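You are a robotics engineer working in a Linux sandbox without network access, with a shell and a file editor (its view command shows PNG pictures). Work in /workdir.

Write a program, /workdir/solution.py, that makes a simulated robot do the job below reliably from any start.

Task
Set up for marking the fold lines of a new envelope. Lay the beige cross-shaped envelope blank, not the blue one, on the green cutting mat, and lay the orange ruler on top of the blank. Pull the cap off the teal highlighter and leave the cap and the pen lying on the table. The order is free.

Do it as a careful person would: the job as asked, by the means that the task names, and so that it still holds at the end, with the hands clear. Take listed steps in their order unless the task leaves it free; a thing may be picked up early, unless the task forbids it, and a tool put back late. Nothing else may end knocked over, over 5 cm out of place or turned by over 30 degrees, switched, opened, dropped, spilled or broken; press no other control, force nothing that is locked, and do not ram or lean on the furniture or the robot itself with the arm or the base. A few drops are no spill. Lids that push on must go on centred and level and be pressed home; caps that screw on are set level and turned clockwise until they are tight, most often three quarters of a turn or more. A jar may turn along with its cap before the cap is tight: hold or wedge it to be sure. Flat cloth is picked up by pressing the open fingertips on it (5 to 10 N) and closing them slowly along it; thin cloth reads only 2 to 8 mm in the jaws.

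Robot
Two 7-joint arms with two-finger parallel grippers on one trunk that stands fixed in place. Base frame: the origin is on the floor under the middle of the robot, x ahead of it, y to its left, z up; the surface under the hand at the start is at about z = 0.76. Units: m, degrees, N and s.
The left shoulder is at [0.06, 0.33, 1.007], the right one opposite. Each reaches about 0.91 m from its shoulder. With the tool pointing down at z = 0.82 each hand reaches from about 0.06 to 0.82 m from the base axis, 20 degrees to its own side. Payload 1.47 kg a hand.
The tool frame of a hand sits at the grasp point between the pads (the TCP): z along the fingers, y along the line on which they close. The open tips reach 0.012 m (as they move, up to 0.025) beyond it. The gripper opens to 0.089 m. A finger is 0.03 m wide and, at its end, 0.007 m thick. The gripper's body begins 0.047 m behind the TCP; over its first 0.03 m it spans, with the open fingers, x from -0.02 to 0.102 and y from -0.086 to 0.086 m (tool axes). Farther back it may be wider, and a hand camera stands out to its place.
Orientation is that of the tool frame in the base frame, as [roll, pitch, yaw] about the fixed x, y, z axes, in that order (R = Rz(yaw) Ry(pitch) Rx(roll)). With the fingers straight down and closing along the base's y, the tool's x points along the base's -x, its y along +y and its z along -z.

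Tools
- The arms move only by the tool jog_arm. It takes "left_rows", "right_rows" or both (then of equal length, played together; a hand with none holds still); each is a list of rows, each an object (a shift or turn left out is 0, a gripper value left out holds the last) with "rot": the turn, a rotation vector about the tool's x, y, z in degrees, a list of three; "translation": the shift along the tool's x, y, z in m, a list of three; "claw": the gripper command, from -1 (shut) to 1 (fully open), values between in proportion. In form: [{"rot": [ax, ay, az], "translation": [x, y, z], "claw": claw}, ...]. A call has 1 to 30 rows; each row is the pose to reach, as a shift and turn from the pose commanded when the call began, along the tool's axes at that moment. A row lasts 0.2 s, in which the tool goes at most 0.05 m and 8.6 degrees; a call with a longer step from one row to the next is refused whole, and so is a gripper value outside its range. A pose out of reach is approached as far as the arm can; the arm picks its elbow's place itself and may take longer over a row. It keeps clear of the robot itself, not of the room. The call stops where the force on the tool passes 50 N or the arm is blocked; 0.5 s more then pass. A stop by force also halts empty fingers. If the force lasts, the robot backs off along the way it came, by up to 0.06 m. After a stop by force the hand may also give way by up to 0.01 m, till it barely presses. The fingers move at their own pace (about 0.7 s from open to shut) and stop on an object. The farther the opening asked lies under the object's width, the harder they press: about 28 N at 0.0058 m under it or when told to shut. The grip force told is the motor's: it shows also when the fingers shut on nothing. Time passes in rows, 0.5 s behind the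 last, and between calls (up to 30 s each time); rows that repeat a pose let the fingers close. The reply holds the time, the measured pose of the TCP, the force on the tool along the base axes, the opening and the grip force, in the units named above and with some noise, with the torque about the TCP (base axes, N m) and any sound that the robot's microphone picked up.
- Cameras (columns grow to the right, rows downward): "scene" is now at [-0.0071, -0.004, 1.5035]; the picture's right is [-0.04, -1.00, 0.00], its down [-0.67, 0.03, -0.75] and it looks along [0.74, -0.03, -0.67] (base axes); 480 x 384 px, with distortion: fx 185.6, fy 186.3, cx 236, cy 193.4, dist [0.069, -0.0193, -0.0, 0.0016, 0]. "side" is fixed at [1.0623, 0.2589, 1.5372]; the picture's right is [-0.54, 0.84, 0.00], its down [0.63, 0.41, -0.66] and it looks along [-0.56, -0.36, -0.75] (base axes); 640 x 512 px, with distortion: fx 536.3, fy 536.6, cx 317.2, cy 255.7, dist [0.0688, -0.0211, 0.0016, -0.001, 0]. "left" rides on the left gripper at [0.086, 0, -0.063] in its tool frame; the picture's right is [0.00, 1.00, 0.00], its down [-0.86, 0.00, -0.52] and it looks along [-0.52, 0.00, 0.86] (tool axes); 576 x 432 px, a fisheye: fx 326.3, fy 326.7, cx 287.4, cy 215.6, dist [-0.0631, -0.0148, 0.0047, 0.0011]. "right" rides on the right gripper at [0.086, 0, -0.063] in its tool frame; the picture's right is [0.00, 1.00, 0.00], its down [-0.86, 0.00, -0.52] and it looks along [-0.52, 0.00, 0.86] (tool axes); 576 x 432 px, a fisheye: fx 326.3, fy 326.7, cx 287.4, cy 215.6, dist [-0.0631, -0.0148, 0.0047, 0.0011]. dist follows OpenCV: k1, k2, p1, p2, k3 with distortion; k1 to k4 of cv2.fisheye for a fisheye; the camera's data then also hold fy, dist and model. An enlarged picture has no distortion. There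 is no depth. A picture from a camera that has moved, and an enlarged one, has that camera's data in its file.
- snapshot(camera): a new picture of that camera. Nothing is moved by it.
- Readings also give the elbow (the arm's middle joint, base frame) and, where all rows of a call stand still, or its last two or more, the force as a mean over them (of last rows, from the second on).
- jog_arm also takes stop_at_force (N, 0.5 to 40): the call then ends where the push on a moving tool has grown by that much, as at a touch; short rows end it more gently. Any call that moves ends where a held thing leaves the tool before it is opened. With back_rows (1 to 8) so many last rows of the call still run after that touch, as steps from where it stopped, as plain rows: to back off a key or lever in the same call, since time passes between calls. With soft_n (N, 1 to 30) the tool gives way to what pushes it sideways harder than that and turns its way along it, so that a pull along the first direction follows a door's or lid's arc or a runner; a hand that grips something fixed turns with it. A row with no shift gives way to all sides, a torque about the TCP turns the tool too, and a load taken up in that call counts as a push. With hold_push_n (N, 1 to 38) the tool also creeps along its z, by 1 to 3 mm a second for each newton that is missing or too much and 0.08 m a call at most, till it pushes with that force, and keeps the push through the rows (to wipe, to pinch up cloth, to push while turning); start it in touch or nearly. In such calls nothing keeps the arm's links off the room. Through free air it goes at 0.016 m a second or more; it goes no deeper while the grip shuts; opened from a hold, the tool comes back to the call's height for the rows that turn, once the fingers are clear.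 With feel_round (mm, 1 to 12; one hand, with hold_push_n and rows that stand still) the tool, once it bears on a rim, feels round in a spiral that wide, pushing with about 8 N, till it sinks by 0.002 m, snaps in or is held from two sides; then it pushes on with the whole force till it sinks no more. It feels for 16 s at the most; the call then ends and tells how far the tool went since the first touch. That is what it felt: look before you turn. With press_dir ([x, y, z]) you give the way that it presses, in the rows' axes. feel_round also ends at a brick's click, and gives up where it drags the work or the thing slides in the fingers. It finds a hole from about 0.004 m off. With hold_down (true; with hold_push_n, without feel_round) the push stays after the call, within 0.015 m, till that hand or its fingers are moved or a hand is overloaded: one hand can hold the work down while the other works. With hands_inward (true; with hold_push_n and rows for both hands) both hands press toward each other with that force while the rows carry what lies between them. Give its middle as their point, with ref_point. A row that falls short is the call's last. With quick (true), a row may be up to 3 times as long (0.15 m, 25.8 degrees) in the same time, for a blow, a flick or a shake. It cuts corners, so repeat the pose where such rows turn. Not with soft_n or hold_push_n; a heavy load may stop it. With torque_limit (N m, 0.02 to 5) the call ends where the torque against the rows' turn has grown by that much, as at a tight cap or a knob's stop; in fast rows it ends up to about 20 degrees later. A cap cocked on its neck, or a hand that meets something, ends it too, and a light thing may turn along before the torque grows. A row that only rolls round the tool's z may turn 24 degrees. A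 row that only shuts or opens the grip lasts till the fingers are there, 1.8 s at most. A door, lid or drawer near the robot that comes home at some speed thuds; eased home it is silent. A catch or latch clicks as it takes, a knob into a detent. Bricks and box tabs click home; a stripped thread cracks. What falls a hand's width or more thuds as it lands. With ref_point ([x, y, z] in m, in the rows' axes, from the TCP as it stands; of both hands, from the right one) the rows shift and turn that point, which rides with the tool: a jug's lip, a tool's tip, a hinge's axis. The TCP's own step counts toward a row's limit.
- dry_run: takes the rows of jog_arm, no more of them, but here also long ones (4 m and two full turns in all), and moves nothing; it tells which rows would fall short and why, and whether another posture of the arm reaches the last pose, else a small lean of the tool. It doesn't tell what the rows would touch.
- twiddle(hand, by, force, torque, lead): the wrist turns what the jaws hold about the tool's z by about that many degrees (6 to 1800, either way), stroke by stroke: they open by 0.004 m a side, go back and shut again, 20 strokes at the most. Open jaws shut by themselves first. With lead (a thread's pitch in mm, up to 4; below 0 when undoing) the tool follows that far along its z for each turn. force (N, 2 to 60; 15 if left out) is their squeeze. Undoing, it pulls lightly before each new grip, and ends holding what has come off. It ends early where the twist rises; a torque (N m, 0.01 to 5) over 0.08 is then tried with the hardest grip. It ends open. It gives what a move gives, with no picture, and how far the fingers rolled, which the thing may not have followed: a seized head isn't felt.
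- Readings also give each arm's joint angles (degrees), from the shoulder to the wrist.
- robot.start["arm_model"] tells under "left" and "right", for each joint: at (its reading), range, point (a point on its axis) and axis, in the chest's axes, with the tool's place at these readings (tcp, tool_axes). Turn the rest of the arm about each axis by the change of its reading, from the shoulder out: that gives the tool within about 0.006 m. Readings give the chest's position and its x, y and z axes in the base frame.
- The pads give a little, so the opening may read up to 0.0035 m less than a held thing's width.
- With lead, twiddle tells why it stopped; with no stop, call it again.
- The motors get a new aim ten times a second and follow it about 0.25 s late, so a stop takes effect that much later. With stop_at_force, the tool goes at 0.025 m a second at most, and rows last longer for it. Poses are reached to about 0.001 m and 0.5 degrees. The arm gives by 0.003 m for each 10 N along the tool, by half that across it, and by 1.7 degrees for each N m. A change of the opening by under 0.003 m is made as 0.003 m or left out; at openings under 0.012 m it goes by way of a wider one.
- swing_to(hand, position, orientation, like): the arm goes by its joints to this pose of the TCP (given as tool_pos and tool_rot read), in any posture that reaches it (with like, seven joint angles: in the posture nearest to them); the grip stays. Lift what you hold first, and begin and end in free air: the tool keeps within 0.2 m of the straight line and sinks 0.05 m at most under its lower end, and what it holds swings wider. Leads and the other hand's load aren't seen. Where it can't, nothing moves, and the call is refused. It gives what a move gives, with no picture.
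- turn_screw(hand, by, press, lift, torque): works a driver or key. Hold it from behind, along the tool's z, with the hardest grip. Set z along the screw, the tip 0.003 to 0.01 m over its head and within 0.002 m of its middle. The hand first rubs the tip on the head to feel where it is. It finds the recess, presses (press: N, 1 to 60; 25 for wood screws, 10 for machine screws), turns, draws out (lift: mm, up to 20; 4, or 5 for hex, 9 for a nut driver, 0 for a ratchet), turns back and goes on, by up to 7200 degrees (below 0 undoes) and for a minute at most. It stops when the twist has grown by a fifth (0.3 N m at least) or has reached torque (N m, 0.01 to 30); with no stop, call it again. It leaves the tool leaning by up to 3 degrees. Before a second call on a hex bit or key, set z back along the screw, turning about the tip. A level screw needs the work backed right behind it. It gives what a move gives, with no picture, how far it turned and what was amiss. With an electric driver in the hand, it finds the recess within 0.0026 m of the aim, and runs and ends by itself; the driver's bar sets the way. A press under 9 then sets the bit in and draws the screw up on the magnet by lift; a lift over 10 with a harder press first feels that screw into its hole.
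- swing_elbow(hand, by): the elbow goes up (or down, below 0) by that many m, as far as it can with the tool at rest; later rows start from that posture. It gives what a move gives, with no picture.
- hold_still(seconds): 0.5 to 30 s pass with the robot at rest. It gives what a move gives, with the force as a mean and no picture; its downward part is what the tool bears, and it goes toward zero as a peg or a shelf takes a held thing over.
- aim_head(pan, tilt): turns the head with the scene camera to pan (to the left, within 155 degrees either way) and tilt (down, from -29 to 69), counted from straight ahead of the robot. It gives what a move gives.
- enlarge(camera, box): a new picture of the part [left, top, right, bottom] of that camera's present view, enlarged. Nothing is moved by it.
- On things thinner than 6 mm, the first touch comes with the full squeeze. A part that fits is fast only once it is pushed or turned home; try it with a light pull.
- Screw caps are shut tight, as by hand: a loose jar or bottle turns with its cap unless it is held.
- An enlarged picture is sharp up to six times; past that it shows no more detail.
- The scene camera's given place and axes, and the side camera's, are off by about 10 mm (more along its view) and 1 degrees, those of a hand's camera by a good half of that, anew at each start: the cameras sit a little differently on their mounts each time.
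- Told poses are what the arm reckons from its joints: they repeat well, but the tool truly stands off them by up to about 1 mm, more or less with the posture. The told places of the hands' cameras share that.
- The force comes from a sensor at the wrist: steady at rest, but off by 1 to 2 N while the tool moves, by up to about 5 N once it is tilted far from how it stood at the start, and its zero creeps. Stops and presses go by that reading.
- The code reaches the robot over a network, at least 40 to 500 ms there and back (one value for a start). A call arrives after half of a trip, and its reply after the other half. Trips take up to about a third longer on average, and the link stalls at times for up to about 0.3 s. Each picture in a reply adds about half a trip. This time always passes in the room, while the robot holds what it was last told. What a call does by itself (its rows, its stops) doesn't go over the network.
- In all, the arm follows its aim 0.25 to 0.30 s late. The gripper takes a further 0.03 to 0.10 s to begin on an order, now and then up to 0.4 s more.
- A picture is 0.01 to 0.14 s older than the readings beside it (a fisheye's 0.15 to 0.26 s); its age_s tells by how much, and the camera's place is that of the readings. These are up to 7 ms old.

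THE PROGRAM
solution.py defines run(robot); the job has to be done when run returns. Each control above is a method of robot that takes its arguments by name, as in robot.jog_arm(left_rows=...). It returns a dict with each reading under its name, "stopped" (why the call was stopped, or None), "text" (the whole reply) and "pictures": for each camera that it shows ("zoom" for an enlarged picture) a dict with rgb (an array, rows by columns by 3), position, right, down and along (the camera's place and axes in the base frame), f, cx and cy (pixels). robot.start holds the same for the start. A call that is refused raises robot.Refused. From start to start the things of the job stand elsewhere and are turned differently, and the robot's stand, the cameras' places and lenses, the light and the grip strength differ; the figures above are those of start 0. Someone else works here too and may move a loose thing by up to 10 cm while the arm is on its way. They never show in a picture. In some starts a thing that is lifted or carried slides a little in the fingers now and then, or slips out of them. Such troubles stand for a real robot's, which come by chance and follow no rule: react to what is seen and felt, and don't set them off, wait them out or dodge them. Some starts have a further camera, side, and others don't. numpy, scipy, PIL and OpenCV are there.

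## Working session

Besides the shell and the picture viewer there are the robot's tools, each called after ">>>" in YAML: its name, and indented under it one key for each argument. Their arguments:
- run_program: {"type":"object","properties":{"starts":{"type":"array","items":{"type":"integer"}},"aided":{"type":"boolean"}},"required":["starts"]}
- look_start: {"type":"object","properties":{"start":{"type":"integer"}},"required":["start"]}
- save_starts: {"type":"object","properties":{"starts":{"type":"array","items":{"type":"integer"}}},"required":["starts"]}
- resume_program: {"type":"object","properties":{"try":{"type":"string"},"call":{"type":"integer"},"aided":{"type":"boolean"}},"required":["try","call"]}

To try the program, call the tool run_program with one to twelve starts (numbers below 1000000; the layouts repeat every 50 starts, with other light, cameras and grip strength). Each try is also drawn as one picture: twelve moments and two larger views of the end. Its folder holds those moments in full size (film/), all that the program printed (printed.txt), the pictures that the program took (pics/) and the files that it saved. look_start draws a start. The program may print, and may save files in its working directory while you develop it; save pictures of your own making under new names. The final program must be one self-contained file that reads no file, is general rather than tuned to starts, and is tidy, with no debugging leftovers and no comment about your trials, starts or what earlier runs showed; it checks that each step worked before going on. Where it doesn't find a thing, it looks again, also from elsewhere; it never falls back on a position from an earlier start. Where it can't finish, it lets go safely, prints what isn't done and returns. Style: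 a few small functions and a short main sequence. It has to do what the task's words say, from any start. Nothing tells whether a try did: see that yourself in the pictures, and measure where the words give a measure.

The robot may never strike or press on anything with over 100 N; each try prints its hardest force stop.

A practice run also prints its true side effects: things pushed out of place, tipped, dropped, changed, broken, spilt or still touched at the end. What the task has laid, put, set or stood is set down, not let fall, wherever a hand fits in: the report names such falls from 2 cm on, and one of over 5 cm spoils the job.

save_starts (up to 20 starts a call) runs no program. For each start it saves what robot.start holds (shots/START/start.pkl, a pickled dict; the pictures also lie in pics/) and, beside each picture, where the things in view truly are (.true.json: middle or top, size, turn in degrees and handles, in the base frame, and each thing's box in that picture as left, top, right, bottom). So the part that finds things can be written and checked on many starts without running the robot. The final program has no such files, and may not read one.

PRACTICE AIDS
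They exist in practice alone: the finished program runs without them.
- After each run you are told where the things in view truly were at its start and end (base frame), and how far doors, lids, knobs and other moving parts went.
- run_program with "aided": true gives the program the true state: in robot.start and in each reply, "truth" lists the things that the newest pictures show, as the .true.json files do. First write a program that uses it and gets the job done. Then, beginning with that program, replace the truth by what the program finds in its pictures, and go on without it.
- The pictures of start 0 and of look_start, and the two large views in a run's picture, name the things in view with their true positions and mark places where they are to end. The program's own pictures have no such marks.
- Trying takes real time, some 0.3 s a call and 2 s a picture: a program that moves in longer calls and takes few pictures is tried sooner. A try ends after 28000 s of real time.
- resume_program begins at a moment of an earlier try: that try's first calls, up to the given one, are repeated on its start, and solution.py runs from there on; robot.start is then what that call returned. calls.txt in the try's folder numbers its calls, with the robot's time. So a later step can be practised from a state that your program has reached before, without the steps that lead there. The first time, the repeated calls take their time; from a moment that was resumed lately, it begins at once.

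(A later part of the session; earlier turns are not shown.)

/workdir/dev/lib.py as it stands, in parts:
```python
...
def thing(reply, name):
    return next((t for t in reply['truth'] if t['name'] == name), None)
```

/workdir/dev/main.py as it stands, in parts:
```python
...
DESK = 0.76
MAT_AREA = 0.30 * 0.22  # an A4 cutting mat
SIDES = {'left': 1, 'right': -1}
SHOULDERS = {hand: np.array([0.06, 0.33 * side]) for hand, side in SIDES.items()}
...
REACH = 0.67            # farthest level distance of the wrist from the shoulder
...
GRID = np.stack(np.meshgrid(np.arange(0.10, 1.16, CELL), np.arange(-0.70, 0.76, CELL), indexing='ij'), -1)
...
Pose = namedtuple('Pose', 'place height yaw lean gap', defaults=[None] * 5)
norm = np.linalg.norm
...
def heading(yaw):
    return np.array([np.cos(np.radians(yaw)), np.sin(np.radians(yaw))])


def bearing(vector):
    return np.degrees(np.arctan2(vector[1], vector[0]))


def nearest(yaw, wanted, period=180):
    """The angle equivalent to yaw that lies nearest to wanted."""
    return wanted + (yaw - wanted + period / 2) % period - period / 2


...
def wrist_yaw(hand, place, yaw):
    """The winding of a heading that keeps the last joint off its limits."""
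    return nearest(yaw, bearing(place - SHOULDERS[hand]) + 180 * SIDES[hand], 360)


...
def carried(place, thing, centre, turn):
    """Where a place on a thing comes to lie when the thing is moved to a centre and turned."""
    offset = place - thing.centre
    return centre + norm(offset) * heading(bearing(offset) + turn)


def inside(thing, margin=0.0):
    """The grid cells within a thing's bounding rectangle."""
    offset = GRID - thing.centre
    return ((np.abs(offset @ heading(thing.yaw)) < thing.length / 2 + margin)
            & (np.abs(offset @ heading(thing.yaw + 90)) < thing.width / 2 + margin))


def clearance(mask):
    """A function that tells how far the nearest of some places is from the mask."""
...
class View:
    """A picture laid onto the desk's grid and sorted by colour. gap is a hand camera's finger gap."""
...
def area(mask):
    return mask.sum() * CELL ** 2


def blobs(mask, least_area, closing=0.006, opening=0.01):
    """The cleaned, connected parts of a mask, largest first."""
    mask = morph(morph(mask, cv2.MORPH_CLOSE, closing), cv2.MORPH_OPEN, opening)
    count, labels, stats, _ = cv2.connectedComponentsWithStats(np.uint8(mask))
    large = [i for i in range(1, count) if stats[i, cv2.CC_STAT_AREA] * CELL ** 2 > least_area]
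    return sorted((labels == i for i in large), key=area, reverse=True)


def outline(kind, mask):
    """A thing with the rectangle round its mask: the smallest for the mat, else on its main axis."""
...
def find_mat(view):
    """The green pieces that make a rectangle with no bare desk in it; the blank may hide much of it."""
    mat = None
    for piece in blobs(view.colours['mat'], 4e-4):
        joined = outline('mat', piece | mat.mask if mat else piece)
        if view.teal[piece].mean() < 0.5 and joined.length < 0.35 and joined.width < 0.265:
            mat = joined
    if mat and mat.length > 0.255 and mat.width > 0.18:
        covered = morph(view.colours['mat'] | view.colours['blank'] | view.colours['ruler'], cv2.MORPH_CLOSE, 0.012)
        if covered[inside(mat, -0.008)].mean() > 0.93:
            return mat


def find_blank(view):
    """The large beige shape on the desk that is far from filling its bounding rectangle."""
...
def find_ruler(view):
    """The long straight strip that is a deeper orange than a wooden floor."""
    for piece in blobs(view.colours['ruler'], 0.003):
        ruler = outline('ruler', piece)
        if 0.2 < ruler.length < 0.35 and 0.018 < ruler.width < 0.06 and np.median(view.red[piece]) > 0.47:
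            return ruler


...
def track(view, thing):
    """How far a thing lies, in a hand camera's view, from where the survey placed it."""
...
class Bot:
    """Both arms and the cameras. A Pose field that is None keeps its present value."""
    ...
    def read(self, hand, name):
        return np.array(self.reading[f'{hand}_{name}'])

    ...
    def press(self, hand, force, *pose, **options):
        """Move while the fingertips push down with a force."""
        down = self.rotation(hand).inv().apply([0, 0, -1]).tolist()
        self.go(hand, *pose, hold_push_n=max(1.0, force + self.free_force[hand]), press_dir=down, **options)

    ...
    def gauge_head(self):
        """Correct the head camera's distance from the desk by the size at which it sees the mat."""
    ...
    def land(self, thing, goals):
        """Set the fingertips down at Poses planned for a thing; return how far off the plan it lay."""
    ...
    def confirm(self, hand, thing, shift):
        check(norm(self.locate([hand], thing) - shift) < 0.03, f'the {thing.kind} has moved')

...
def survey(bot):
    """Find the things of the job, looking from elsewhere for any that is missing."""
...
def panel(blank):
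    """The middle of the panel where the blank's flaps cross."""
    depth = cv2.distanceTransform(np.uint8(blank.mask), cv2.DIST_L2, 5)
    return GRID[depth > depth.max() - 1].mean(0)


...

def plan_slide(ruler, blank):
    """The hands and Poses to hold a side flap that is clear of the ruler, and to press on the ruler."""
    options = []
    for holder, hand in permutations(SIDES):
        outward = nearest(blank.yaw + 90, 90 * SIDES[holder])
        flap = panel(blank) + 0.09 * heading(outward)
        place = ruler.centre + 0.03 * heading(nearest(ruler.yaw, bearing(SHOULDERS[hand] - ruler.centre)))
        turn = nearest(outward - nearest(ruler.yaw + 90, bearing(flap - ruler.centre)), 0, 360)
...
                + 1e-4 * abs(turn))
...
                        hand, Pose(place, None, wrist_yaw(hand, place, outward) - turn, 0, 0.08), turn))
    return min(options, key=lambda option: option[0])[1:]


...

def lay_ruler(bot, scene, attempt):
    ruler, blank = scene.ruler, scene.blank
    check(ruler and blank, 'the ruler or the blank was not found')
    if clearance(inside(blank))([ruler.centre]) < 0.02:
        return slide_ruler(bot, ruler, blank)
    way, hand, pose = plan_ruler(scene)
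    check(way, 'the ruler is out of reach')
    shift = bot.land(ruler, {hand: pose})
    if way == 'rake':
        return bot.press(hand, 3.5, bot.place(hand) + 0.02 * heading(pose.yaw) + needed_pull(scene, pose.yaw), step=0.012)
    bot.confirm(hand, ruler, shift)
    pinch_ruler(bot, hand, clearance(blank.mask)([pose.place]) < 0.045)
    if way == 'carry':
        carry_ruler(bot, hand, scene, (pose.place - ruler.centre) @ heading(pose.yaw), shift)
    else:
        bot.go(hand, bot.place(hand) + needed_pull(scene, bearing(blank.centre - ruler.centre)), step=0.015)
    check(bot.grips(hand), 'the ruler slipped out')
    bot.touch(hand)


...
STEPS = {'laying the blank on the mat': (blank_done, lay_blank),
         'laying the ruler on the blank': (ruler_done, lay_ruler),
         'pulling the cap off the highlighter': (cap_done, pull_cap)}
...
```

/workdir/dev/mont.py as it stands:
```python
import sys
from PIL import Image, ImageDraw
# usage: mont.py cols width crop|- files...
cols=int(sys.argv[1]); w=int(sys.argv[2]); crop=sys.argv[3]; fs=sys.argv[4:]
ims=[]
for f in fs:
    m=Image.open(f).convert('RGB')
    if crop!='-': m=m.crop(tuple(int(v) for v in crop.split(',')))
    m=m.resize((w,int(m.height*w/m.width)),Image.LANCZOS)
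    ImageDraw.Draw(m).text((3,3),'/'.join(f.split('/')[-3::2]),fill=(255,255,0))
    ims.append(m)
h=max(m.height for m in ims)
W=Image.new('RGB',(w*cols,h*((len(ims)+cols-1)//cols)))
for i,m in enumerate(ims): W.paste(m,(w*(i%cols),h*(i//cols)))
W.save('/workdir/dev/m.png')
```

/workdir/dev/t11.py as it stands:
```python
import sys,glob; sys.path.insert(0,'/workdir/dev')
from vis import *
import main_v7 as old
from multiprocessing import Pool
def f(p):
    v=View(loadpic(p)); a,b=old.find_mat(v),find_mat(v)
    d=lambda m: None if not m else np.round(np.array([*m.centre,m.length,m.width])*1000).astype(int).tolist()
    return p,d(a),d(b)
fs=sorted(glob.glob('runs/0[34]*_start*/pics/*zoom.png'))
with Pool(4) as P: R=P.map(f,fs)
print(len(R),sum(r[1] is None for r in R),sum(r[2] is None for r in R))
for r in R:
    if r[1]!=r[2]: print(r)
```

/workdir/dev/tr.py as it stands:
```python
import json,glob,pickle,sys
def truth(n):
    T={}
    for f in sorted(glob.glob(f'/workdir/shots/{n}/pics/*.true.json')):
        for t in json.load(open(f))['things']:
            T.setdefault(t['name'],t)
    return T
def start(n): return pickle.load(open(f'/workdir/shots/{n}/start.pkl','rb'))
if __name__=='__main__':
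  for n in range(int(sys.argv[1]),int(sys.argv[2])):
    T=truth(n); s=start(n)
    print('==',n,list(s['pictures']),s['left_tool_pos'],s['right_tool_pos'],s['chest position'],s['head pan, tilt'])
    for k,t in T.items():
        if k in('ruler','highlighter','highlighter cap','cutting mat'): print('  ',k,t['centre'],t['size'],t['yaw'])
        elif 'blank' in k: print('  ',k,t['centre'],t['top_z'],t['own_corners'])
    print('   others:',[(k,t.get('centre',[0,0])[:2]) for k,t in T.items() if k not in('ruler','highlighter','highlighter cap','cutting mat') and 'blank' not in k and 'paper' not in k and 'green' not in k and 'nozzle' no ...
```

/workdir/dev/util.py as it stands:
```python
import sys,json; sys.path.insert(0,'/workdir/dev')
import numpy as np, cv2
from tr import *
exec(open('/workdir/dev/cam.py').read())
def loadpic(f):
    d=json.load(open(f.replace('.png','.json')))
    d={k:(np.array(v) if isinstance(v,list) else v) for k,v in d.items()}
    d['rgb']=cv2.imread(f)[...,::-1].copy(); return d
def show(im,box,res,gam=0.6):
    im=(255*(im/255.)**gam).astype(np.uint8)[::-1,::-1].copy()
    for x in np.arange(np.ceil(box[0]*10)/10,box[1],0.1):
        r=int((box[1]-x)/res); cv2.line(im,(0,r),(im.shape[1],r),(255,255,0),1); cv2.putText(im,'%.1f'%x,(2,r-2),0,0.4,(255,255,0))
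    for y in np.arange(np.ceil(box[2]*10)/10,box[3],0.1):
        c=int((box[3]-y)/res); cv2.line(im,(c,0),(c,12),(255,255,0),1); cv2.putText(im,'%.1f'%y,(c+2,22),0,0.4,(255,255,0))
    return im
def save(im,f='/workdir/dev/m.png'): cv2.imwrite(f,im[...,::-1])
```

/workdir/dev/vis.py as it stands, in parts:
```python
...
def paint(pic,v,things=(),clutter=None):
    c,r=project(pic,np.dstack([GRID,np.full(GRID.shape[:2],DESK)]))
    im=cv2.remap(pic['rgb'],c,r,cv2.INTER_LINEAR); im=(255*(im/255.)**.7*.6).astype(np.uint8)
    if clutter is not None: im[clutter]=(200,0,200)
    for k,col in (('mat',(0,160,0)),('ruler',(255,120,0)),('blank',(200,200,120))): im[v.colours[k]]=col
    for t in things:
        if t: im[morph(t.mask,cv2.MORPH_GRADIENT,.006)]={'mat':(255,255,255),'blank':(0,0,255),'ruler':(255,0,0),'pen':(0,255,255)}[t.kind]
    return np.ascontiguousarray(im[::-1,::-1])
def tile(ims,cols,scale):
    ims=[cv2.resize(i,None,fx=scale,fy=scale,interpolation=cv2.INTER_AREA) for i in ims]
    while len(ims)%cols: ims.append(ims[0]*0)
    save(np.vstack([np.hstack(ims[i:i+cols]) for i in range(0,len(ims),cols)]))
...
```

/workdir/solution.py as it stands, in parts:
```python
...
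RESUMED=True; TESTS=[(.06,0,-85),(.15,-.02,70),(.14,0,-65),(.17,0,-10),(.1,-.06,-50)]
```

View /workdir/dev/m.png

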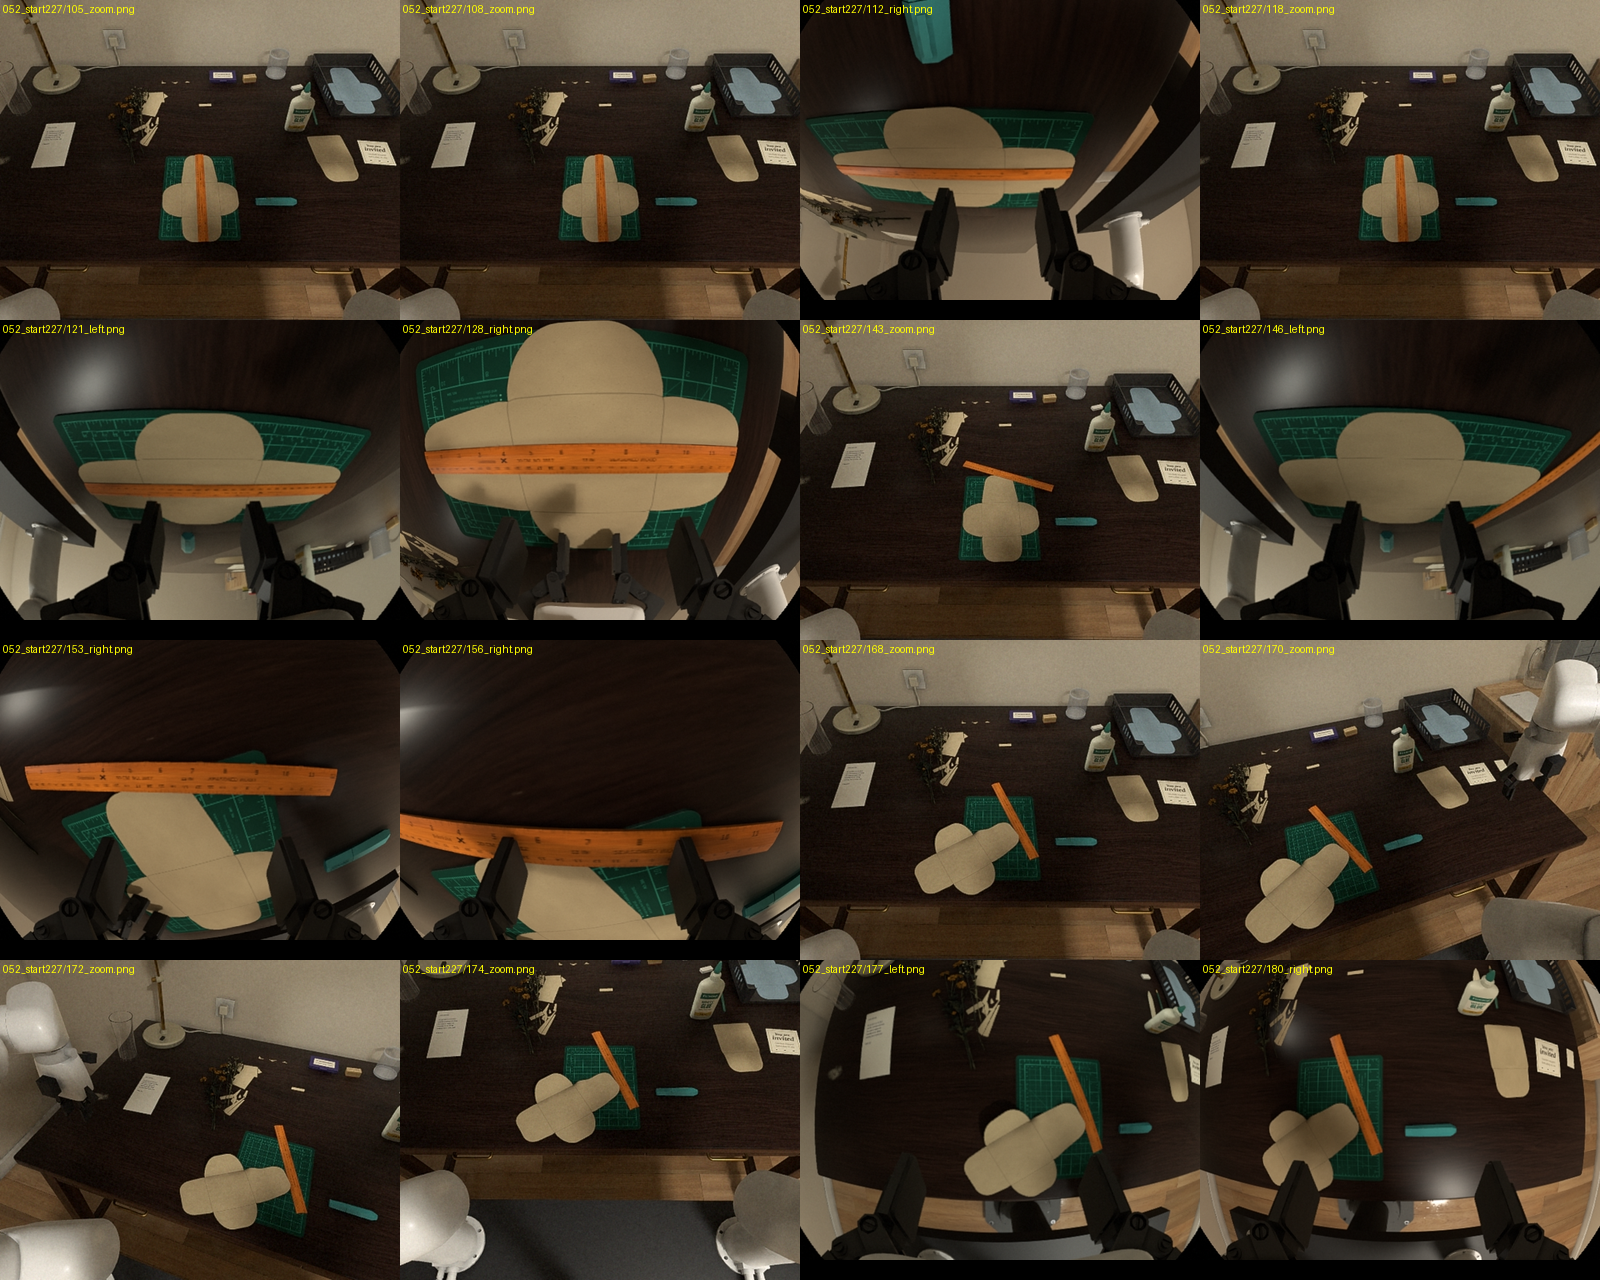

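View /workdir/runs/052_start227/film.png

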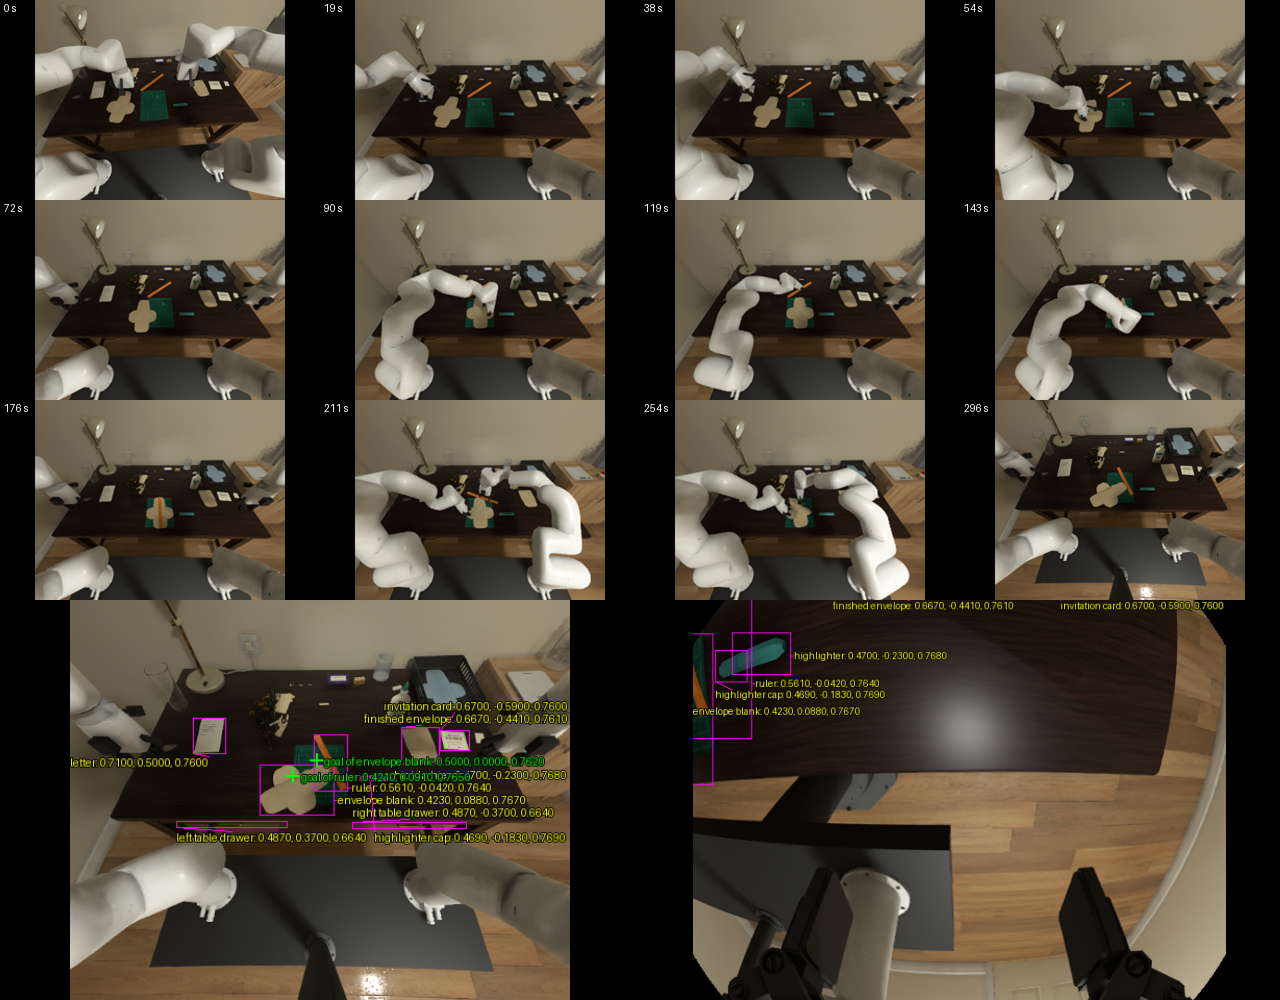

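```bash
cd /workdir && python - <<'E'
import sys; sys.path.insert(0,'/workdir/dev')
from vis import *
P='/workdir/runs/052_start227/pics/'
ims=[]
for f,g in (('112_right',.044),('121_left',.044),('128_right',.08),('168_zoom',None),('174_zoom',None),('177_left',.0887)):
    p=loadpic(P+f+'.png'); v=View(p,g)
    m=v.colours['mat']
    pcs=[outline('mat',x) for x in blobs(m,4e-4)]
    print(f,[(np.round(np.array([*t.centre,t.length,t.width])*1000).astype(int).tolist(),round(v.teal[t.mask].mean(),2)) for t in pcs])
    im=np.ascontiguousarray(paint(p,v)[200:500,200:520]); ims.append(im)
tile(ims,3,1.3)
for f,box in (('112_right',(230,170,270,200)),('121_left',(260,160,300,190)),('128_right',(260,120,320,160))):
    a=loadpic(P+f+'.png')['rgb'][box[1]:box[3],box[0]:box[2]].reshape(-1,3).mean(0)+4
    print(f,a,np.log(a[0]/a[1]),np.log(a[2]/a[1]))
E
```

```text
112_right [([589, -72, 122, 68], np.float64(0.0)), ([399, -80, 94, 56], np.float64(0.0)), ([407, 80, 64, 54], np.float64(0.0)), ([473, -174, 44, 26], np.float64(1.0))]
121_left [([579, 76, 130, 64], np.float64(0.0)), ([401, 78, 90, 64], np.float64(0.0)), ([467, -179, 54, 18], np.float64(1.0))]
128_right [([590, -80, 131, 63], np.float64(0.0)), ([398, -81, 92, 54], np.float64(0.0)), ([416, 81, 58, 44], np.float64(0.0))]
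168_zoom [([527, 44, 131, 124], np.float64(0.0)), ([356, -58, 116, 104], np.float64(0.0)), ([503, -106, 185, 67], np.float64(0.0)), ([418, -225, 114, 28], np.float64(1.0)), ([923, -430, 48, 18], np.float64(0.03))]
174_zoom [([524, 44, 131, 124], np.float64(0.0)), ([354, -57, 118, 104], np.float64(0.0)), ([492, -80, 172, 72], np.float64(0.0)), ([415, -225, 118, 30], np.float64(0.99)), ([927, -432, 44, 19], np.float64(0.35))]
177_left [([585, 62, 147, 135], np.float64(0.0)), ([565, -65, 162, 78], np.float64(0.0)), ([393, -3, 78, 45], np.float64(0.0))]
112_right [100.96833333  82.5875      55.86916667] 0.20094859897088924 -0.39084568957401467
121_left [132.38416667 115.59583333  83.67833333] 0.13560813748264466 -0.32311982878580064
128_right [166.84708333 141.62291667 101.3725    ] 0.16390971524235157 -0.33436615781205137
```

View /workdir/dev/m.png

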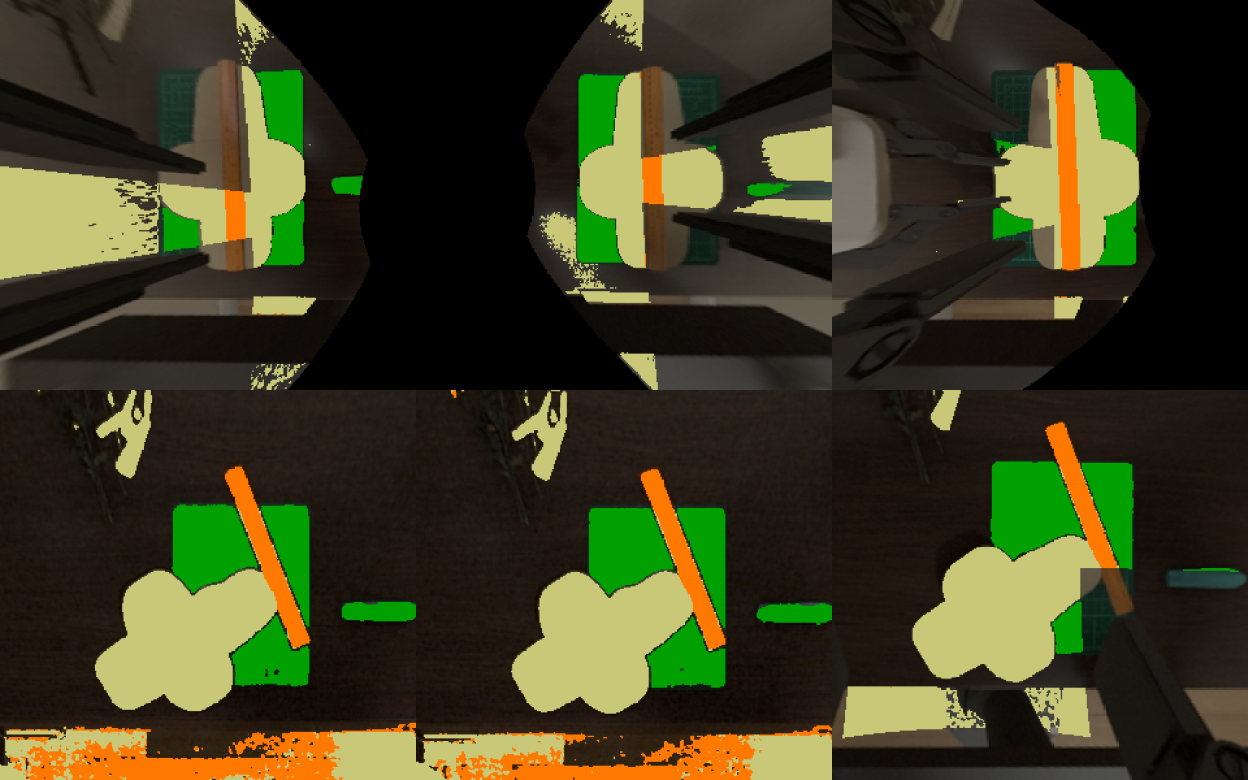

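```bash
cd /workdir && python - <<'E'
p='dev/main.py'; s=open(p).read()
def rep(a,b):
    global s
    assert s.count(a)==1,(a,s.count(a)); s=s.replace(a,b)
rep("    for piece in blobs(view.colours['mat'], 4e-4):\n","    for piece in 2 * blobs(view.colours['mat'], 4e-4):       # opposite corners fit only after a third\n")
open(p,'w').write(s)
E
python - <<'E'
import sys; sys.path.insert(0,'/workdir/dev')
from vis import *
P='/workdir/runs/052_start227/pics/'
mm=lambda v: np.round(np.array(v)*1000).astype(int).tolist()
for f in ('168_zoom','170_zoom','172_zoom','174_zoom'):
    m=find_mat(View(loadpic(P+f+'.png'))); print(f, m and mm([*m.centre,m.length,m.width]))
pic=loadpic(P+'105_zoom.png'); m=find_mat(View(pic)); print(mm([*m.centre,m.length,m.width]))
sight=np.append(m.centre,DESK)-pic['position']; off=sight*(1-np.sqrt(MAT_AREA/(m.length*m.width))); print(off)
pic=loadpic(P+'108_zoom.png'); v=View({**pic,'position':pic['position']+off}); b=find_blank(v); print(mm([*b.centre,b.length,b.width]))
for f,g in (('112_right',.044),('121_left',.044),('128_right',.08)):
    print(f, mm(track(View(loadpic(P+f+'.png'),g),b)))
E
timeout 500 python dev/t11.py
```

```text
168_zoom [443, -12, 278, 208]
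170_zoom [443, -1, 278, 210]
172_zoom [450, -21, 280, 210]
174_zoom [440, -12, 276, 208]
[443, -11, 278, 210]
[-0.02914439  0.00069587  0.04601612]
[444, -13, 306, 229]
112_right [56, 12]
121_left [54, 14]
128_right [56, 10]
520 33 31
('runs/048_start217/pics/565_zoom.png', None, [437, 46, 266, 217])
('runs/048_start217/pics/582_zoom.png', None, [437, 46, 266, 217])
```

```bash
cd /workdir && python - <<'E'
p='dev/main.py'; s=open(p).read()
a=s.index('def plan_slide'); b=s.index('def lay_ruler')
s=s[:a]+'''def plan_slide(ruler, blank, place):
    """The hand and Pose to hold a side flap, those to press at a place on the ruler, and its turn."""
    options = []
    for holder, hand in permutations(SIDES):
        outward = nearest(blank.yaw + 90, 90 * SIDES[holder])
        flap = panel(blank) + 0.09 * heading(outward)
        turn = nearest(outward - nearest(ruler.yaw + 90, bearing(flap - place)), 0, 360)
        cost = (max(norm(place - SHOULDERS[hand]) - REACH, 0) + max(0.075 - clearance(ruler.mask)([flap]), 0)
                + 1e-4 * abs(turn))
        options.append((cost, holder, Pose(flap, None, wrist_yaw(holder, flap, outward + 180), 25, 0.044),
                        hand, Pose(place, None, wrist_yaw(hand, place, outward) - turn, 0, 0.075), turn))
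    return min(options, key=lambda option: option[0])[1:]


def slide_ruler(bot, ruler, blank):
    """Turn and slide a ruler that lies askew on the blank; pinching it there would crease the paper."""
    place = onto_axis(GRID[ruler.mask & blank.mask].mean(0), ruler)
    holder, hold, hand, pose, turn = plan_slide(ruler, blank, place)
    bot.land(blank, {holder: hold})
    bot.press(holder, 6, wait=1, hold_down=True)
    shift = bot.land(ruler, {hand: pose})
    bot.confirm(hand, ruler, shift)
    bot.press(hand, 2, wait=1)
    for goal in (onto_axis(place, blank), carried(place, ruler, blank.centre, turn)):
        bot.press(hand, 2, goal + shift, None, pose.yaw + turn, step=0.008, turn=3)


'''+s[b:]
def rep(a,b):
    global s
    assert s.count(a)==1,(a,s.count(a)); s=s.replace(a,b)
rep("    if clearance(inside(blank))([ruler.centre]) < 0.02:\n","    if area(ruler.mask & blank.mask) > 0.0015 and clearance(blank.mask)([ruler.centre]) < 0.03:\n")
rep('''def inside(thing, margin=0.0):''','''def onto_axis(place, thing):
    """The nearest place on a thing's long axis."""
    return thing.centre + (place - thing.centre) @ heading(thing.yaw) * heading(thing.yaw)


def inside(thing, margin=0.0):''')
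open(p,'w').write(s)
E
python - <<'E'
import sys; sys.path.insert(0,'/workdir/dev')
from vis import *
for f in ['048_start217/pics/087','048_start217/pics/147','048_start217/pics/160','052_start227/pics/143','052_start227/pics/168']+[x[5:-9] for x in sorted(glob.glob('runs/051_start217/pics/*zoom.png'))]:
    v=View(loadpic('/workdir/runs/'+f+'_zoom.png')); r,b=find_ruler(v),find_blank(v)
    print(f, round(area(r.mask&b.mask)*1e4,1), round(clearance(b.mask)([r.centre]),3))
E
cat > dev/x2.py <<'E'

def show(bot, tag):
    s = survey(bot)
    d = lambda t: None if not t else (np.round((t.centre - (s.mat.centre if s.mat else 0))*1000).astype(int).tolist(), round(t.yaw))
    print(tag, 'blank', d(s.blank), 'ruler', d(s.ruler), 'pen', d(s.pen and s.pen[0]))
    return s

def misplace(bot, scene, x, y, th):
    ruler, blank = scene.ruler, scene.blank
    goal = ruler._replace(centre=blank.centre + [x, y], yaw=th)
    goal = goal._replace(mask=inside(goal))
    spot = onto_axis(GRID[goal.mask & blank.mask].mean(0), goal)
    holder, hold, hand, pose, turn = plan_slide(goal, blank, spot)
    back = -turn - nearest(ruler.yaw - blank.yaw, 0)
    place = carried(spot, goal, ruler.centre, -back)
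    bot.land(blank, {holder: hold})
    bot.press(holder, 6, wait=1, hold_down=True)
    shift = bot.land(ruler, {hand: pose._replace(place=place, yaw=pose.yaw - back)})
    bot.press(hand, 2, wait=1)
    bot.press(hand, 2, onto_axis(spot, blank) + shift, step=0.008, may_stop=True)
    bot.press(hand, 2, spot + shift, None, pose.yaw, step=0.008, turn=3, may_stop=True)

def finish(bot, names):
    for k in range(8):
        scene = show(bot, '   ')
        name = next((n for n in names if not STEPS[n][0](scene)), None)
        if not name: return scene
        try:
            if 'ruler' in name and scene.ruler:
                r, b = scene.ruler, scene.blank
                print('    ruler step: overlap %.1f clear %.3f' % (area(r.mask & b.mask) * 1e4, clearance(b.mask)([r.centre])))
            else: print('    blank step')
            STEPS[name][1](bot, scene, k)
        except Setback as e:
            print('    setback', e)
    return scene

def run(robot):
    bot = Bot(robot)
    if RESUMED: bot.turns = {h: (180.0 * s, 0.0) for h, s in SIDES.items()}
    bot.gauge_head()
    names = list(STEPS)[:2]
    scene = finish(bot, names)
    for test in TESTS:
        print('TEST', test)
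        for k in range(2):
            try: misplace(bot, scene, *test); break
            except Setback as e: print('misplace', e); scene = survey(bot)
        scene = finish(bot, names)
E
(cat dev/main.py dev/x2.py; echo "RESUMED=True; TESTS=[(.06,0,-85),(.125,-.02,75),(.17,0,-10),(.1,-.06,-50),(.14,0,-65)]") > solution.py; grep -B1 aim_head runs/052_start227/calls.txt | tail -22 | tr '\n' ';'
```

```text
048_start217/pics/087 0.2 0.014
048_start217/pics/147 34.4 0.0
048_start217/pics/160 36.8 0.0
052_start227/pics/143 0.0 0.012
052_start227/pics/168 19.9 0.011
051_start217/pics/090 0.2 0.014
051_start217/pics/093 1.2 0.013
051_start217/pics/120 71.3 0.0
051_start217/pics/139 80.0 0.0
051_start217/pics/161 50.0 0.0
051_start217/pics/183 83.2 0.0
051_start217/pics/204 45.4 0.0
051_start217/pics/227 85.4 0.0
051_start217/pics/247 59.8 0.0
051_start217/pics/269 83.8 0.0
51 98.3 s aim_head;--;79 156.6 s jog_arm;80 158.0 s aim_head;--;82 160.0 s jog_arm;83 161.6 s aim_head;--;90 175.6 s jog_arm;91 177.0 s aim_head;--;111 221.9 s swing_to;112 223.4 s aim_head;--;133 269.4 s swing_to;134 270.8 s aim_head;135 271.2 s enlarge;136 273.2 s aim_head;137 273.7 s enlarge;138 275.9 s aim_head;139 276.3 s enlarge;140 278.2 s aim_head;
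```

>>> resume_program:
  try: "048_start227"
  call: 78

```text
start 227: the program ran to its end; ended at 1301 s after 566 calls; force stops 0; side effects: ruler is still touched; blank is still touched; picture: runs/053_start227/film.png
truly, at the start (base frame, m): envelope blank middle [0.504, 0.267, 0.761], its own corners [[0.375, 0.338, 0.76], [0.357, 0.254, 0.76], [0.642, 0.2, 0.765], [0.657, 0.272, 0.765]], 100% lying open; green mat top [0.5, 0.001, 0.762], turned 0.0 degrees; ruler middle [0.765, -0.005, 0.761], turned -47.0 degrees; highlighter middle [0.47, -0.23, 0.768], turned -89.0 degrees; highlighter cap middle [0.469, -0.183, 0.769], turned 91.0 degrees; cutting mat middle [0.5, 0.0, 0.761], turned 0.0 degrees; long thin paper wedge middle [0.747, 0.169, 0.76], its own corners [[0.703, 0.192, 0.76], [0.699, 0.179, 0.76], [0.794, 0.151, 0.76], [0.793, 0.155, 0.76]], 100% lying open; long wide paper wedge middle [0.76, 0.176, 0.76], its own corners [[0.716, 0.208, 0.761], [0.703, 0.194, 0.76], [0.81, 0.151, 0.761], [0.716, 0.208, 0.761]], 100% lying open; glue nozzle middle [0.783, -0.34, 0.935], turned to 0.0 degrees (shut 0.0, open 180.0); left table drawer middle [0.487, 0.37, 0.664], slid to 0.0 (shut 0.0, open 0.31); paper scrap middle [0.779, 0.192, 0.76], its own corners [[0.772, 0.196, 0.76], [0.764, 0.187, 0.76], [0.79, 0.193, 0.76], [0.79, 0.193, 0.76]], 100% lying open; paper strip middle [0.781, 0.184, 0.76], its own corners [[0.753, 0.184, 0.76], [0.753, 0.184, 0.76], [0.804, 0.184, 0.76], [0.788, 0.191, 0.76]], 100% lying open; paper strip middle [0.786, 0.216, 0.76], its own corners [[0.766, 0.233, 0.76], [0.793, 0.192, 0.76], [0.808, 0.201, 0.76], [0.777, 0.239, 0.76]], 100% lying open; right table drawer middle [0.487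, -0.37, 0.664], slid to 0.0 (shut 0.0, open 0.31); paper scrap middle [0.808, 0.172, 0.76], its own corners [[0.797, 0.174, 0.76], [0.803, 0.166, 0.76], [0.803, 0.166, 0.76], [0.816, 0.174, 0.76]], 100% lying open
truly, at the end (base frame, m): envelope blank middle [0.499, 0.003, 0.763], its own corners [[0.359, 0.052, 0.763], [0.356, -0.034, 0.763], [0.646, -0.04, 0.763], [0.649, 0.033, 0.763]], 100% lying open; green mat top [0.5, 0.001, 0.762], turned 0.0 degrees; ruler middle [0.643, -0.009, 0.764], turned -69.0 degrees; highlighter middle [0.469, -0.233, 0.768], turned 170.0 degrees; cutting mat middle [0.5, 0.0, 0.761], turned 0.0 degrees; highlighter cap middle [0.468, -0.185, 0.769], turned 91.0 degrees; long thin paper wedge middle [0.747, 0.169, 0.76], its own corners [[0.703, 0.192, 0.76], [0.699, 0.179, 0.76], [0.794, 0.151, 0.76], [0.793, 0.155, 0.76]], 100% lying open; long wide paper wedge middle [0.76, 0.176, 0.76], its own corners [[0.716, 0.208, 0.761], [0.703, 0.194, 0.76], [0.81, 0.151, 0.761], [0.716, 0.208, 0.761]], 100% lying open; paper strip middle [0.781, 0.184, 0.76], its own corners [[0.753, 0.184, 0.76], [0.753, 0.184, 0.76], [0.804, 0.184, 0.76], [0.788, 0.191, 0.76]], 100% lying open; paper scrap middle [0.779, 0.192, 0.76], its own corners [[0.772, 0.196, 0.76], [0.764, 0.187, 0.76], [0.79, 0.193, 0.76], [0.79, 0.193, 0.76]], 100% lying open; paper scrap middle [0.808, 0.172, 0.76], its own corners [[0.797, 0.174, 0.76], [0.803, 0.166, 0.76], [0.803, 0.166, 0.76], [0.816, 0.174, 0.76]], 100% lying open; paper strip middle [0.829, 0.155, 0.76], its own corners [[0.812, 0.16, 0.76], [0.81, 0.151, 0.76], [0.846, 0.152, 0.76], [0.846, 0.157, 0.76]], 100% lying open; paper strip middle [0.786, 0.216, 0.76], its own corners [[0.766, 0.233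, 0.76], [0.793, 0.192, 0.76], [0.808, 0.201, 0.76], [0.777, 0.239, 0.76]], 100% lying open; short paper wedge middle [0.822, 0.185, 0.76], its own corners [[0.804, 0.198, 0.76], [0.792, 0.187, 0.761], [0.846, 0.177, 0.761], [0.804, 0.198, 0.76]], 100% lying open; paper strip middle [0.92, -0.023, 0.76], its own corners [[0.912, 0.0, 0.76], [0.914, -0.046, 0.76], [0.927, -0.046, 0.76], [0.925, 0.0, 0.76]], 100% lying open; right table drawer middle [0.487, -0.37, 0.664], slid to 0.0 (shut 0.0, open 0.31)
truly, parts that move: glue nozzle turns from 0 (shut) to 180 (open) degrees: 0 at the start, 0 to 0 on the way, 0 at the end; left table drawer slides from 0 (shut) to 310 (open) mm: 0 at the start, 0 to 0 on the way, 0 at the end; right table drawer slides from 0 (shut) to 310 (open) mm: 0 at the start, 0 to 0 on the way, 0 at the end; ink pad lid turns from 0 (shut) to 125 (open) degrees: -0 at the start, -0 to -0 on the way, -0 at the end
ank ([10, 2], 1) ruler ([183, -6], -15) pen ([-28, -230], -89)
    ruler step: overlap 35.8 clear 0.024
    setback the ruler has moved
TEST (0.1, -0.06, -50)
    blank ([13, 2], 0) ruler ([116, -59], -50) pen ([-27, -231], -89)
    blank step
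    blank ([1, 2], -1) ruler ([106, -58], -44) pen ([-28, -231], -88)
    ruler step: overlap 45.4 clear 0.000
    setback the ruler is not under the hand
    blank ([1, 3], -1) ruler ([106, -57], -45) pen ([-28, -230], -89)
    ruler step: overlap 45.5 clear 0.000
    setback the ruler is not under the hand
    blank ([3, 3], -1) ruler ([107, -58], -46) pen ([-28, -229], -89)
    ruler step: overlap 45.4 clear 0.000
    setback the ruler is not under the hand
    blank ([2, 2], -1) ruler ([106, -59], -47) pen ([-28, -231], -89)
    ruler step: overlap 45.4 clear 0.000
    setback the ruler is not under the hand
    blank ([2, 3], -1) ruler ([108, -59], -47) pen ([-29, -230], -88)
    ruler step: overlap 44.6 clear 0.000
    setback the ruler is not under the hand
    blank ([5, 3], 0) ruler ([110, -57], -47) pen ([-27, -230], -88)
    ruler step: overlap 44.0 clear 0.000
    setback the ruler is not under the hand
    blank ([4, 4], 0) ruler ([109, -58], -47) pen ([-28, -230], -89)
    ruler step: overlap 43.7 clear 0.000
    setback the ruler is not under the hand
TEST (0.14, 0, -65)
    blank ([3, 6], 5) ruler ([145, 6], -64) pen ([-28, -231], -88)
    ruler step: overlap 20.5 clear 0.004
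    setback the ruler is not under the hand
    blank ([4, 7], 6) ruler ([146, 7], -64) pen ([-28, -231], -89)
    ruler step: overlap 21.3 clear 0.004
    setback the ruler is not under the hand
    blank ([5, 9], 6) ruler ([147, 7], -65) pen ([-28, -230], -88)
    ruler step: overlap 20.9 clear 0.006
    setback the ruler is not under the hand
    blank ([5, 8], 5) ruler ([148, 7], -65) pen ([-27, -230], -88)
    ruler step: overlap 20.2 clear 0.006
    setback the ruler is not under the hand
    blank ([5, 10], 5) ruler ([148, 8], -66) pen ([-28, -229], -89)
    ruler step: overlap 20.0 clear 0.008
    setback the ruler is not under the hand
    blank ([5, 10], 5) ruler ([149, 9], -65) pen ([-28, -230], -88)
    ruler step: overlap 20.2 clear 0.007
    setback the ruler is not under the hand
    blank ([6, 11], 5) ruler ([149, 10], -65) pen ([-27, -230], -88)
    blank step
    blank ([0, 2], -1) ruler ([144, -13], -70) pen ([-28, -230], -88)
    ruler step: overlap 19.0 clear 0.008
    setback the ruler is not under the hand
```

```bash
cd /workdir; head -42 runs/053_start227/printed.txt; ls runs/053_start227/pics/*.png | xargs -n1 basename | head -70 | tr '\n' ' '; python dev/mont.py 4 400 - $(ls runs/053_start227/pics/*.png | tail -4) $(ls runs/053_start227/pics/*.png | sed -n 7,18p)
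```

```text
    blank ([1, -3], 2) ruler ([3, -6], 2) pen ([-27, -228], -90)
TEST (0.06, 0, -85)
misplace the blank has moved
    blank ([2, -2], 3) ruler ([62, -3], -83) pen ([-26, -228], -89)
    ruler step: overlap 49.2 clear 0.000
    blank ([3, -4], 2) ruler ([4, -3], 1) pen ([-26, -228], -89)
TEST (0.125, -0.02, 75)
    blank ([3, -5], -1) ruler ([128, -27], 76) pen ([-27, -230], -90)
    ruler step: overlap 24.5 clear 0.000
    blank ([3, -5], 2) ruler ([294, -152], 11) pen ([-27, -231], -88)
    ruler step: overlap 0.0 clear 0.184
    blank ([3, -4], 2) ruler ([8, -3], 1) pen ([-29, -230], -89)
TEST (0.17, 0, -10)
    blank ([2, -2], 3) ruler ([168, -3], -10) pen ([-28, -229], -89)
    ruler step: overlap 37.7 clear 0.018
    setback the ruler has moved
    blank ([4, -2], 2) ruler ([169, -5], -11) pen ([-28, -231], -89)
    ruler step: overlap 38.1 clear 0.016
    setback the ruler has moved
    blank ([6, -2], 2) ruler ([172, -6], -12) pen ([-26, -231], -89)
    ruler step: overlap 37.6 clear 0.018
    setback the ruler has moved
    blank ([6, -2], 2) ruler ([172, -6], -13) pen ([-27, -230], -89)
    ruler step: overlap 37.6 clear 0.018
    setback the ruler has moved
    blank ([7, 0], 2) ruler ([173, -4], -14) pen ([-28, -229], -88)
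    ruler step: overlap 37.1 clear 0.018
    setback the ruler has moved
    blank ([8, 2], 2) ruler ([179, -5], -14) pen ([-28, -230], -88)
    ruler step: overlap 36.4 clear 0.022
    setback the ruler has moved
    blank ([9, 2], 2) ruler ([180, -4], -15) pen ([-28, -230], -89)
    ruler step: overlap 35.9 clear 0.021
    setback the ruler has moved
    blank ([10, 2], 1) ruler ([183, -6], -15) pen ([-28, -230], -89)
    ruler step: overlap 35.8 clear 0.024
    setback the ruler has moved
TEST (0.1, -0.06, -50)
    blank ([13, 2], 0) ruler ([116, -59], -50) pen ([-27, -231], -89)
    blank step
    blank ([1, 2], -1) ruler ([106, -58], -44) pen ([-28, -231], -88)
    ruler step: overlap 45.4 clear 0.000
106_zoom.png 109_zoom.png 113_right.png 119_zoom.png 122_right.png 129_left.png 144_zoom.png 147_right.png 154_left.png 157_left.png 169_zoom.png 173_left.png 179_right.png 192_zoom.png 195_left.png 202_right.png 205_right.png 215_zoom.png 219_right.png 222_right.png 236_right.png 245_zoom.png 248_right.png 255_left.png 266_zoom.png 269_right.png 275_left.png 279_left.png 284_zoom.png 287_right.png 294_left.png 297_left.png 302_zoom.png 305_right.png 312_left.png 315_left.png 320_zoom.png 324_right.png 330_left.png 333_left.png 338_zoom.png 342_right.png 348_left.png 351_left.png 356_zoom.png 360_right.png 366_left.png 369_left.png 374_zoom.png 378_right.png 384_left.png 387_left.png 392_zoom.png 395_right.png 402_left.png 405_left.png 408_right.png 414_left.png 426_zoom.png 429_left.png 432_left.png 438_zoom.png 442_right.png 448_left.png 451_left.png 456_zoom.png 459_right.png 466_left.png 469_left.png 474_zoom.png xargs: basename: terminated by signal 13
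```

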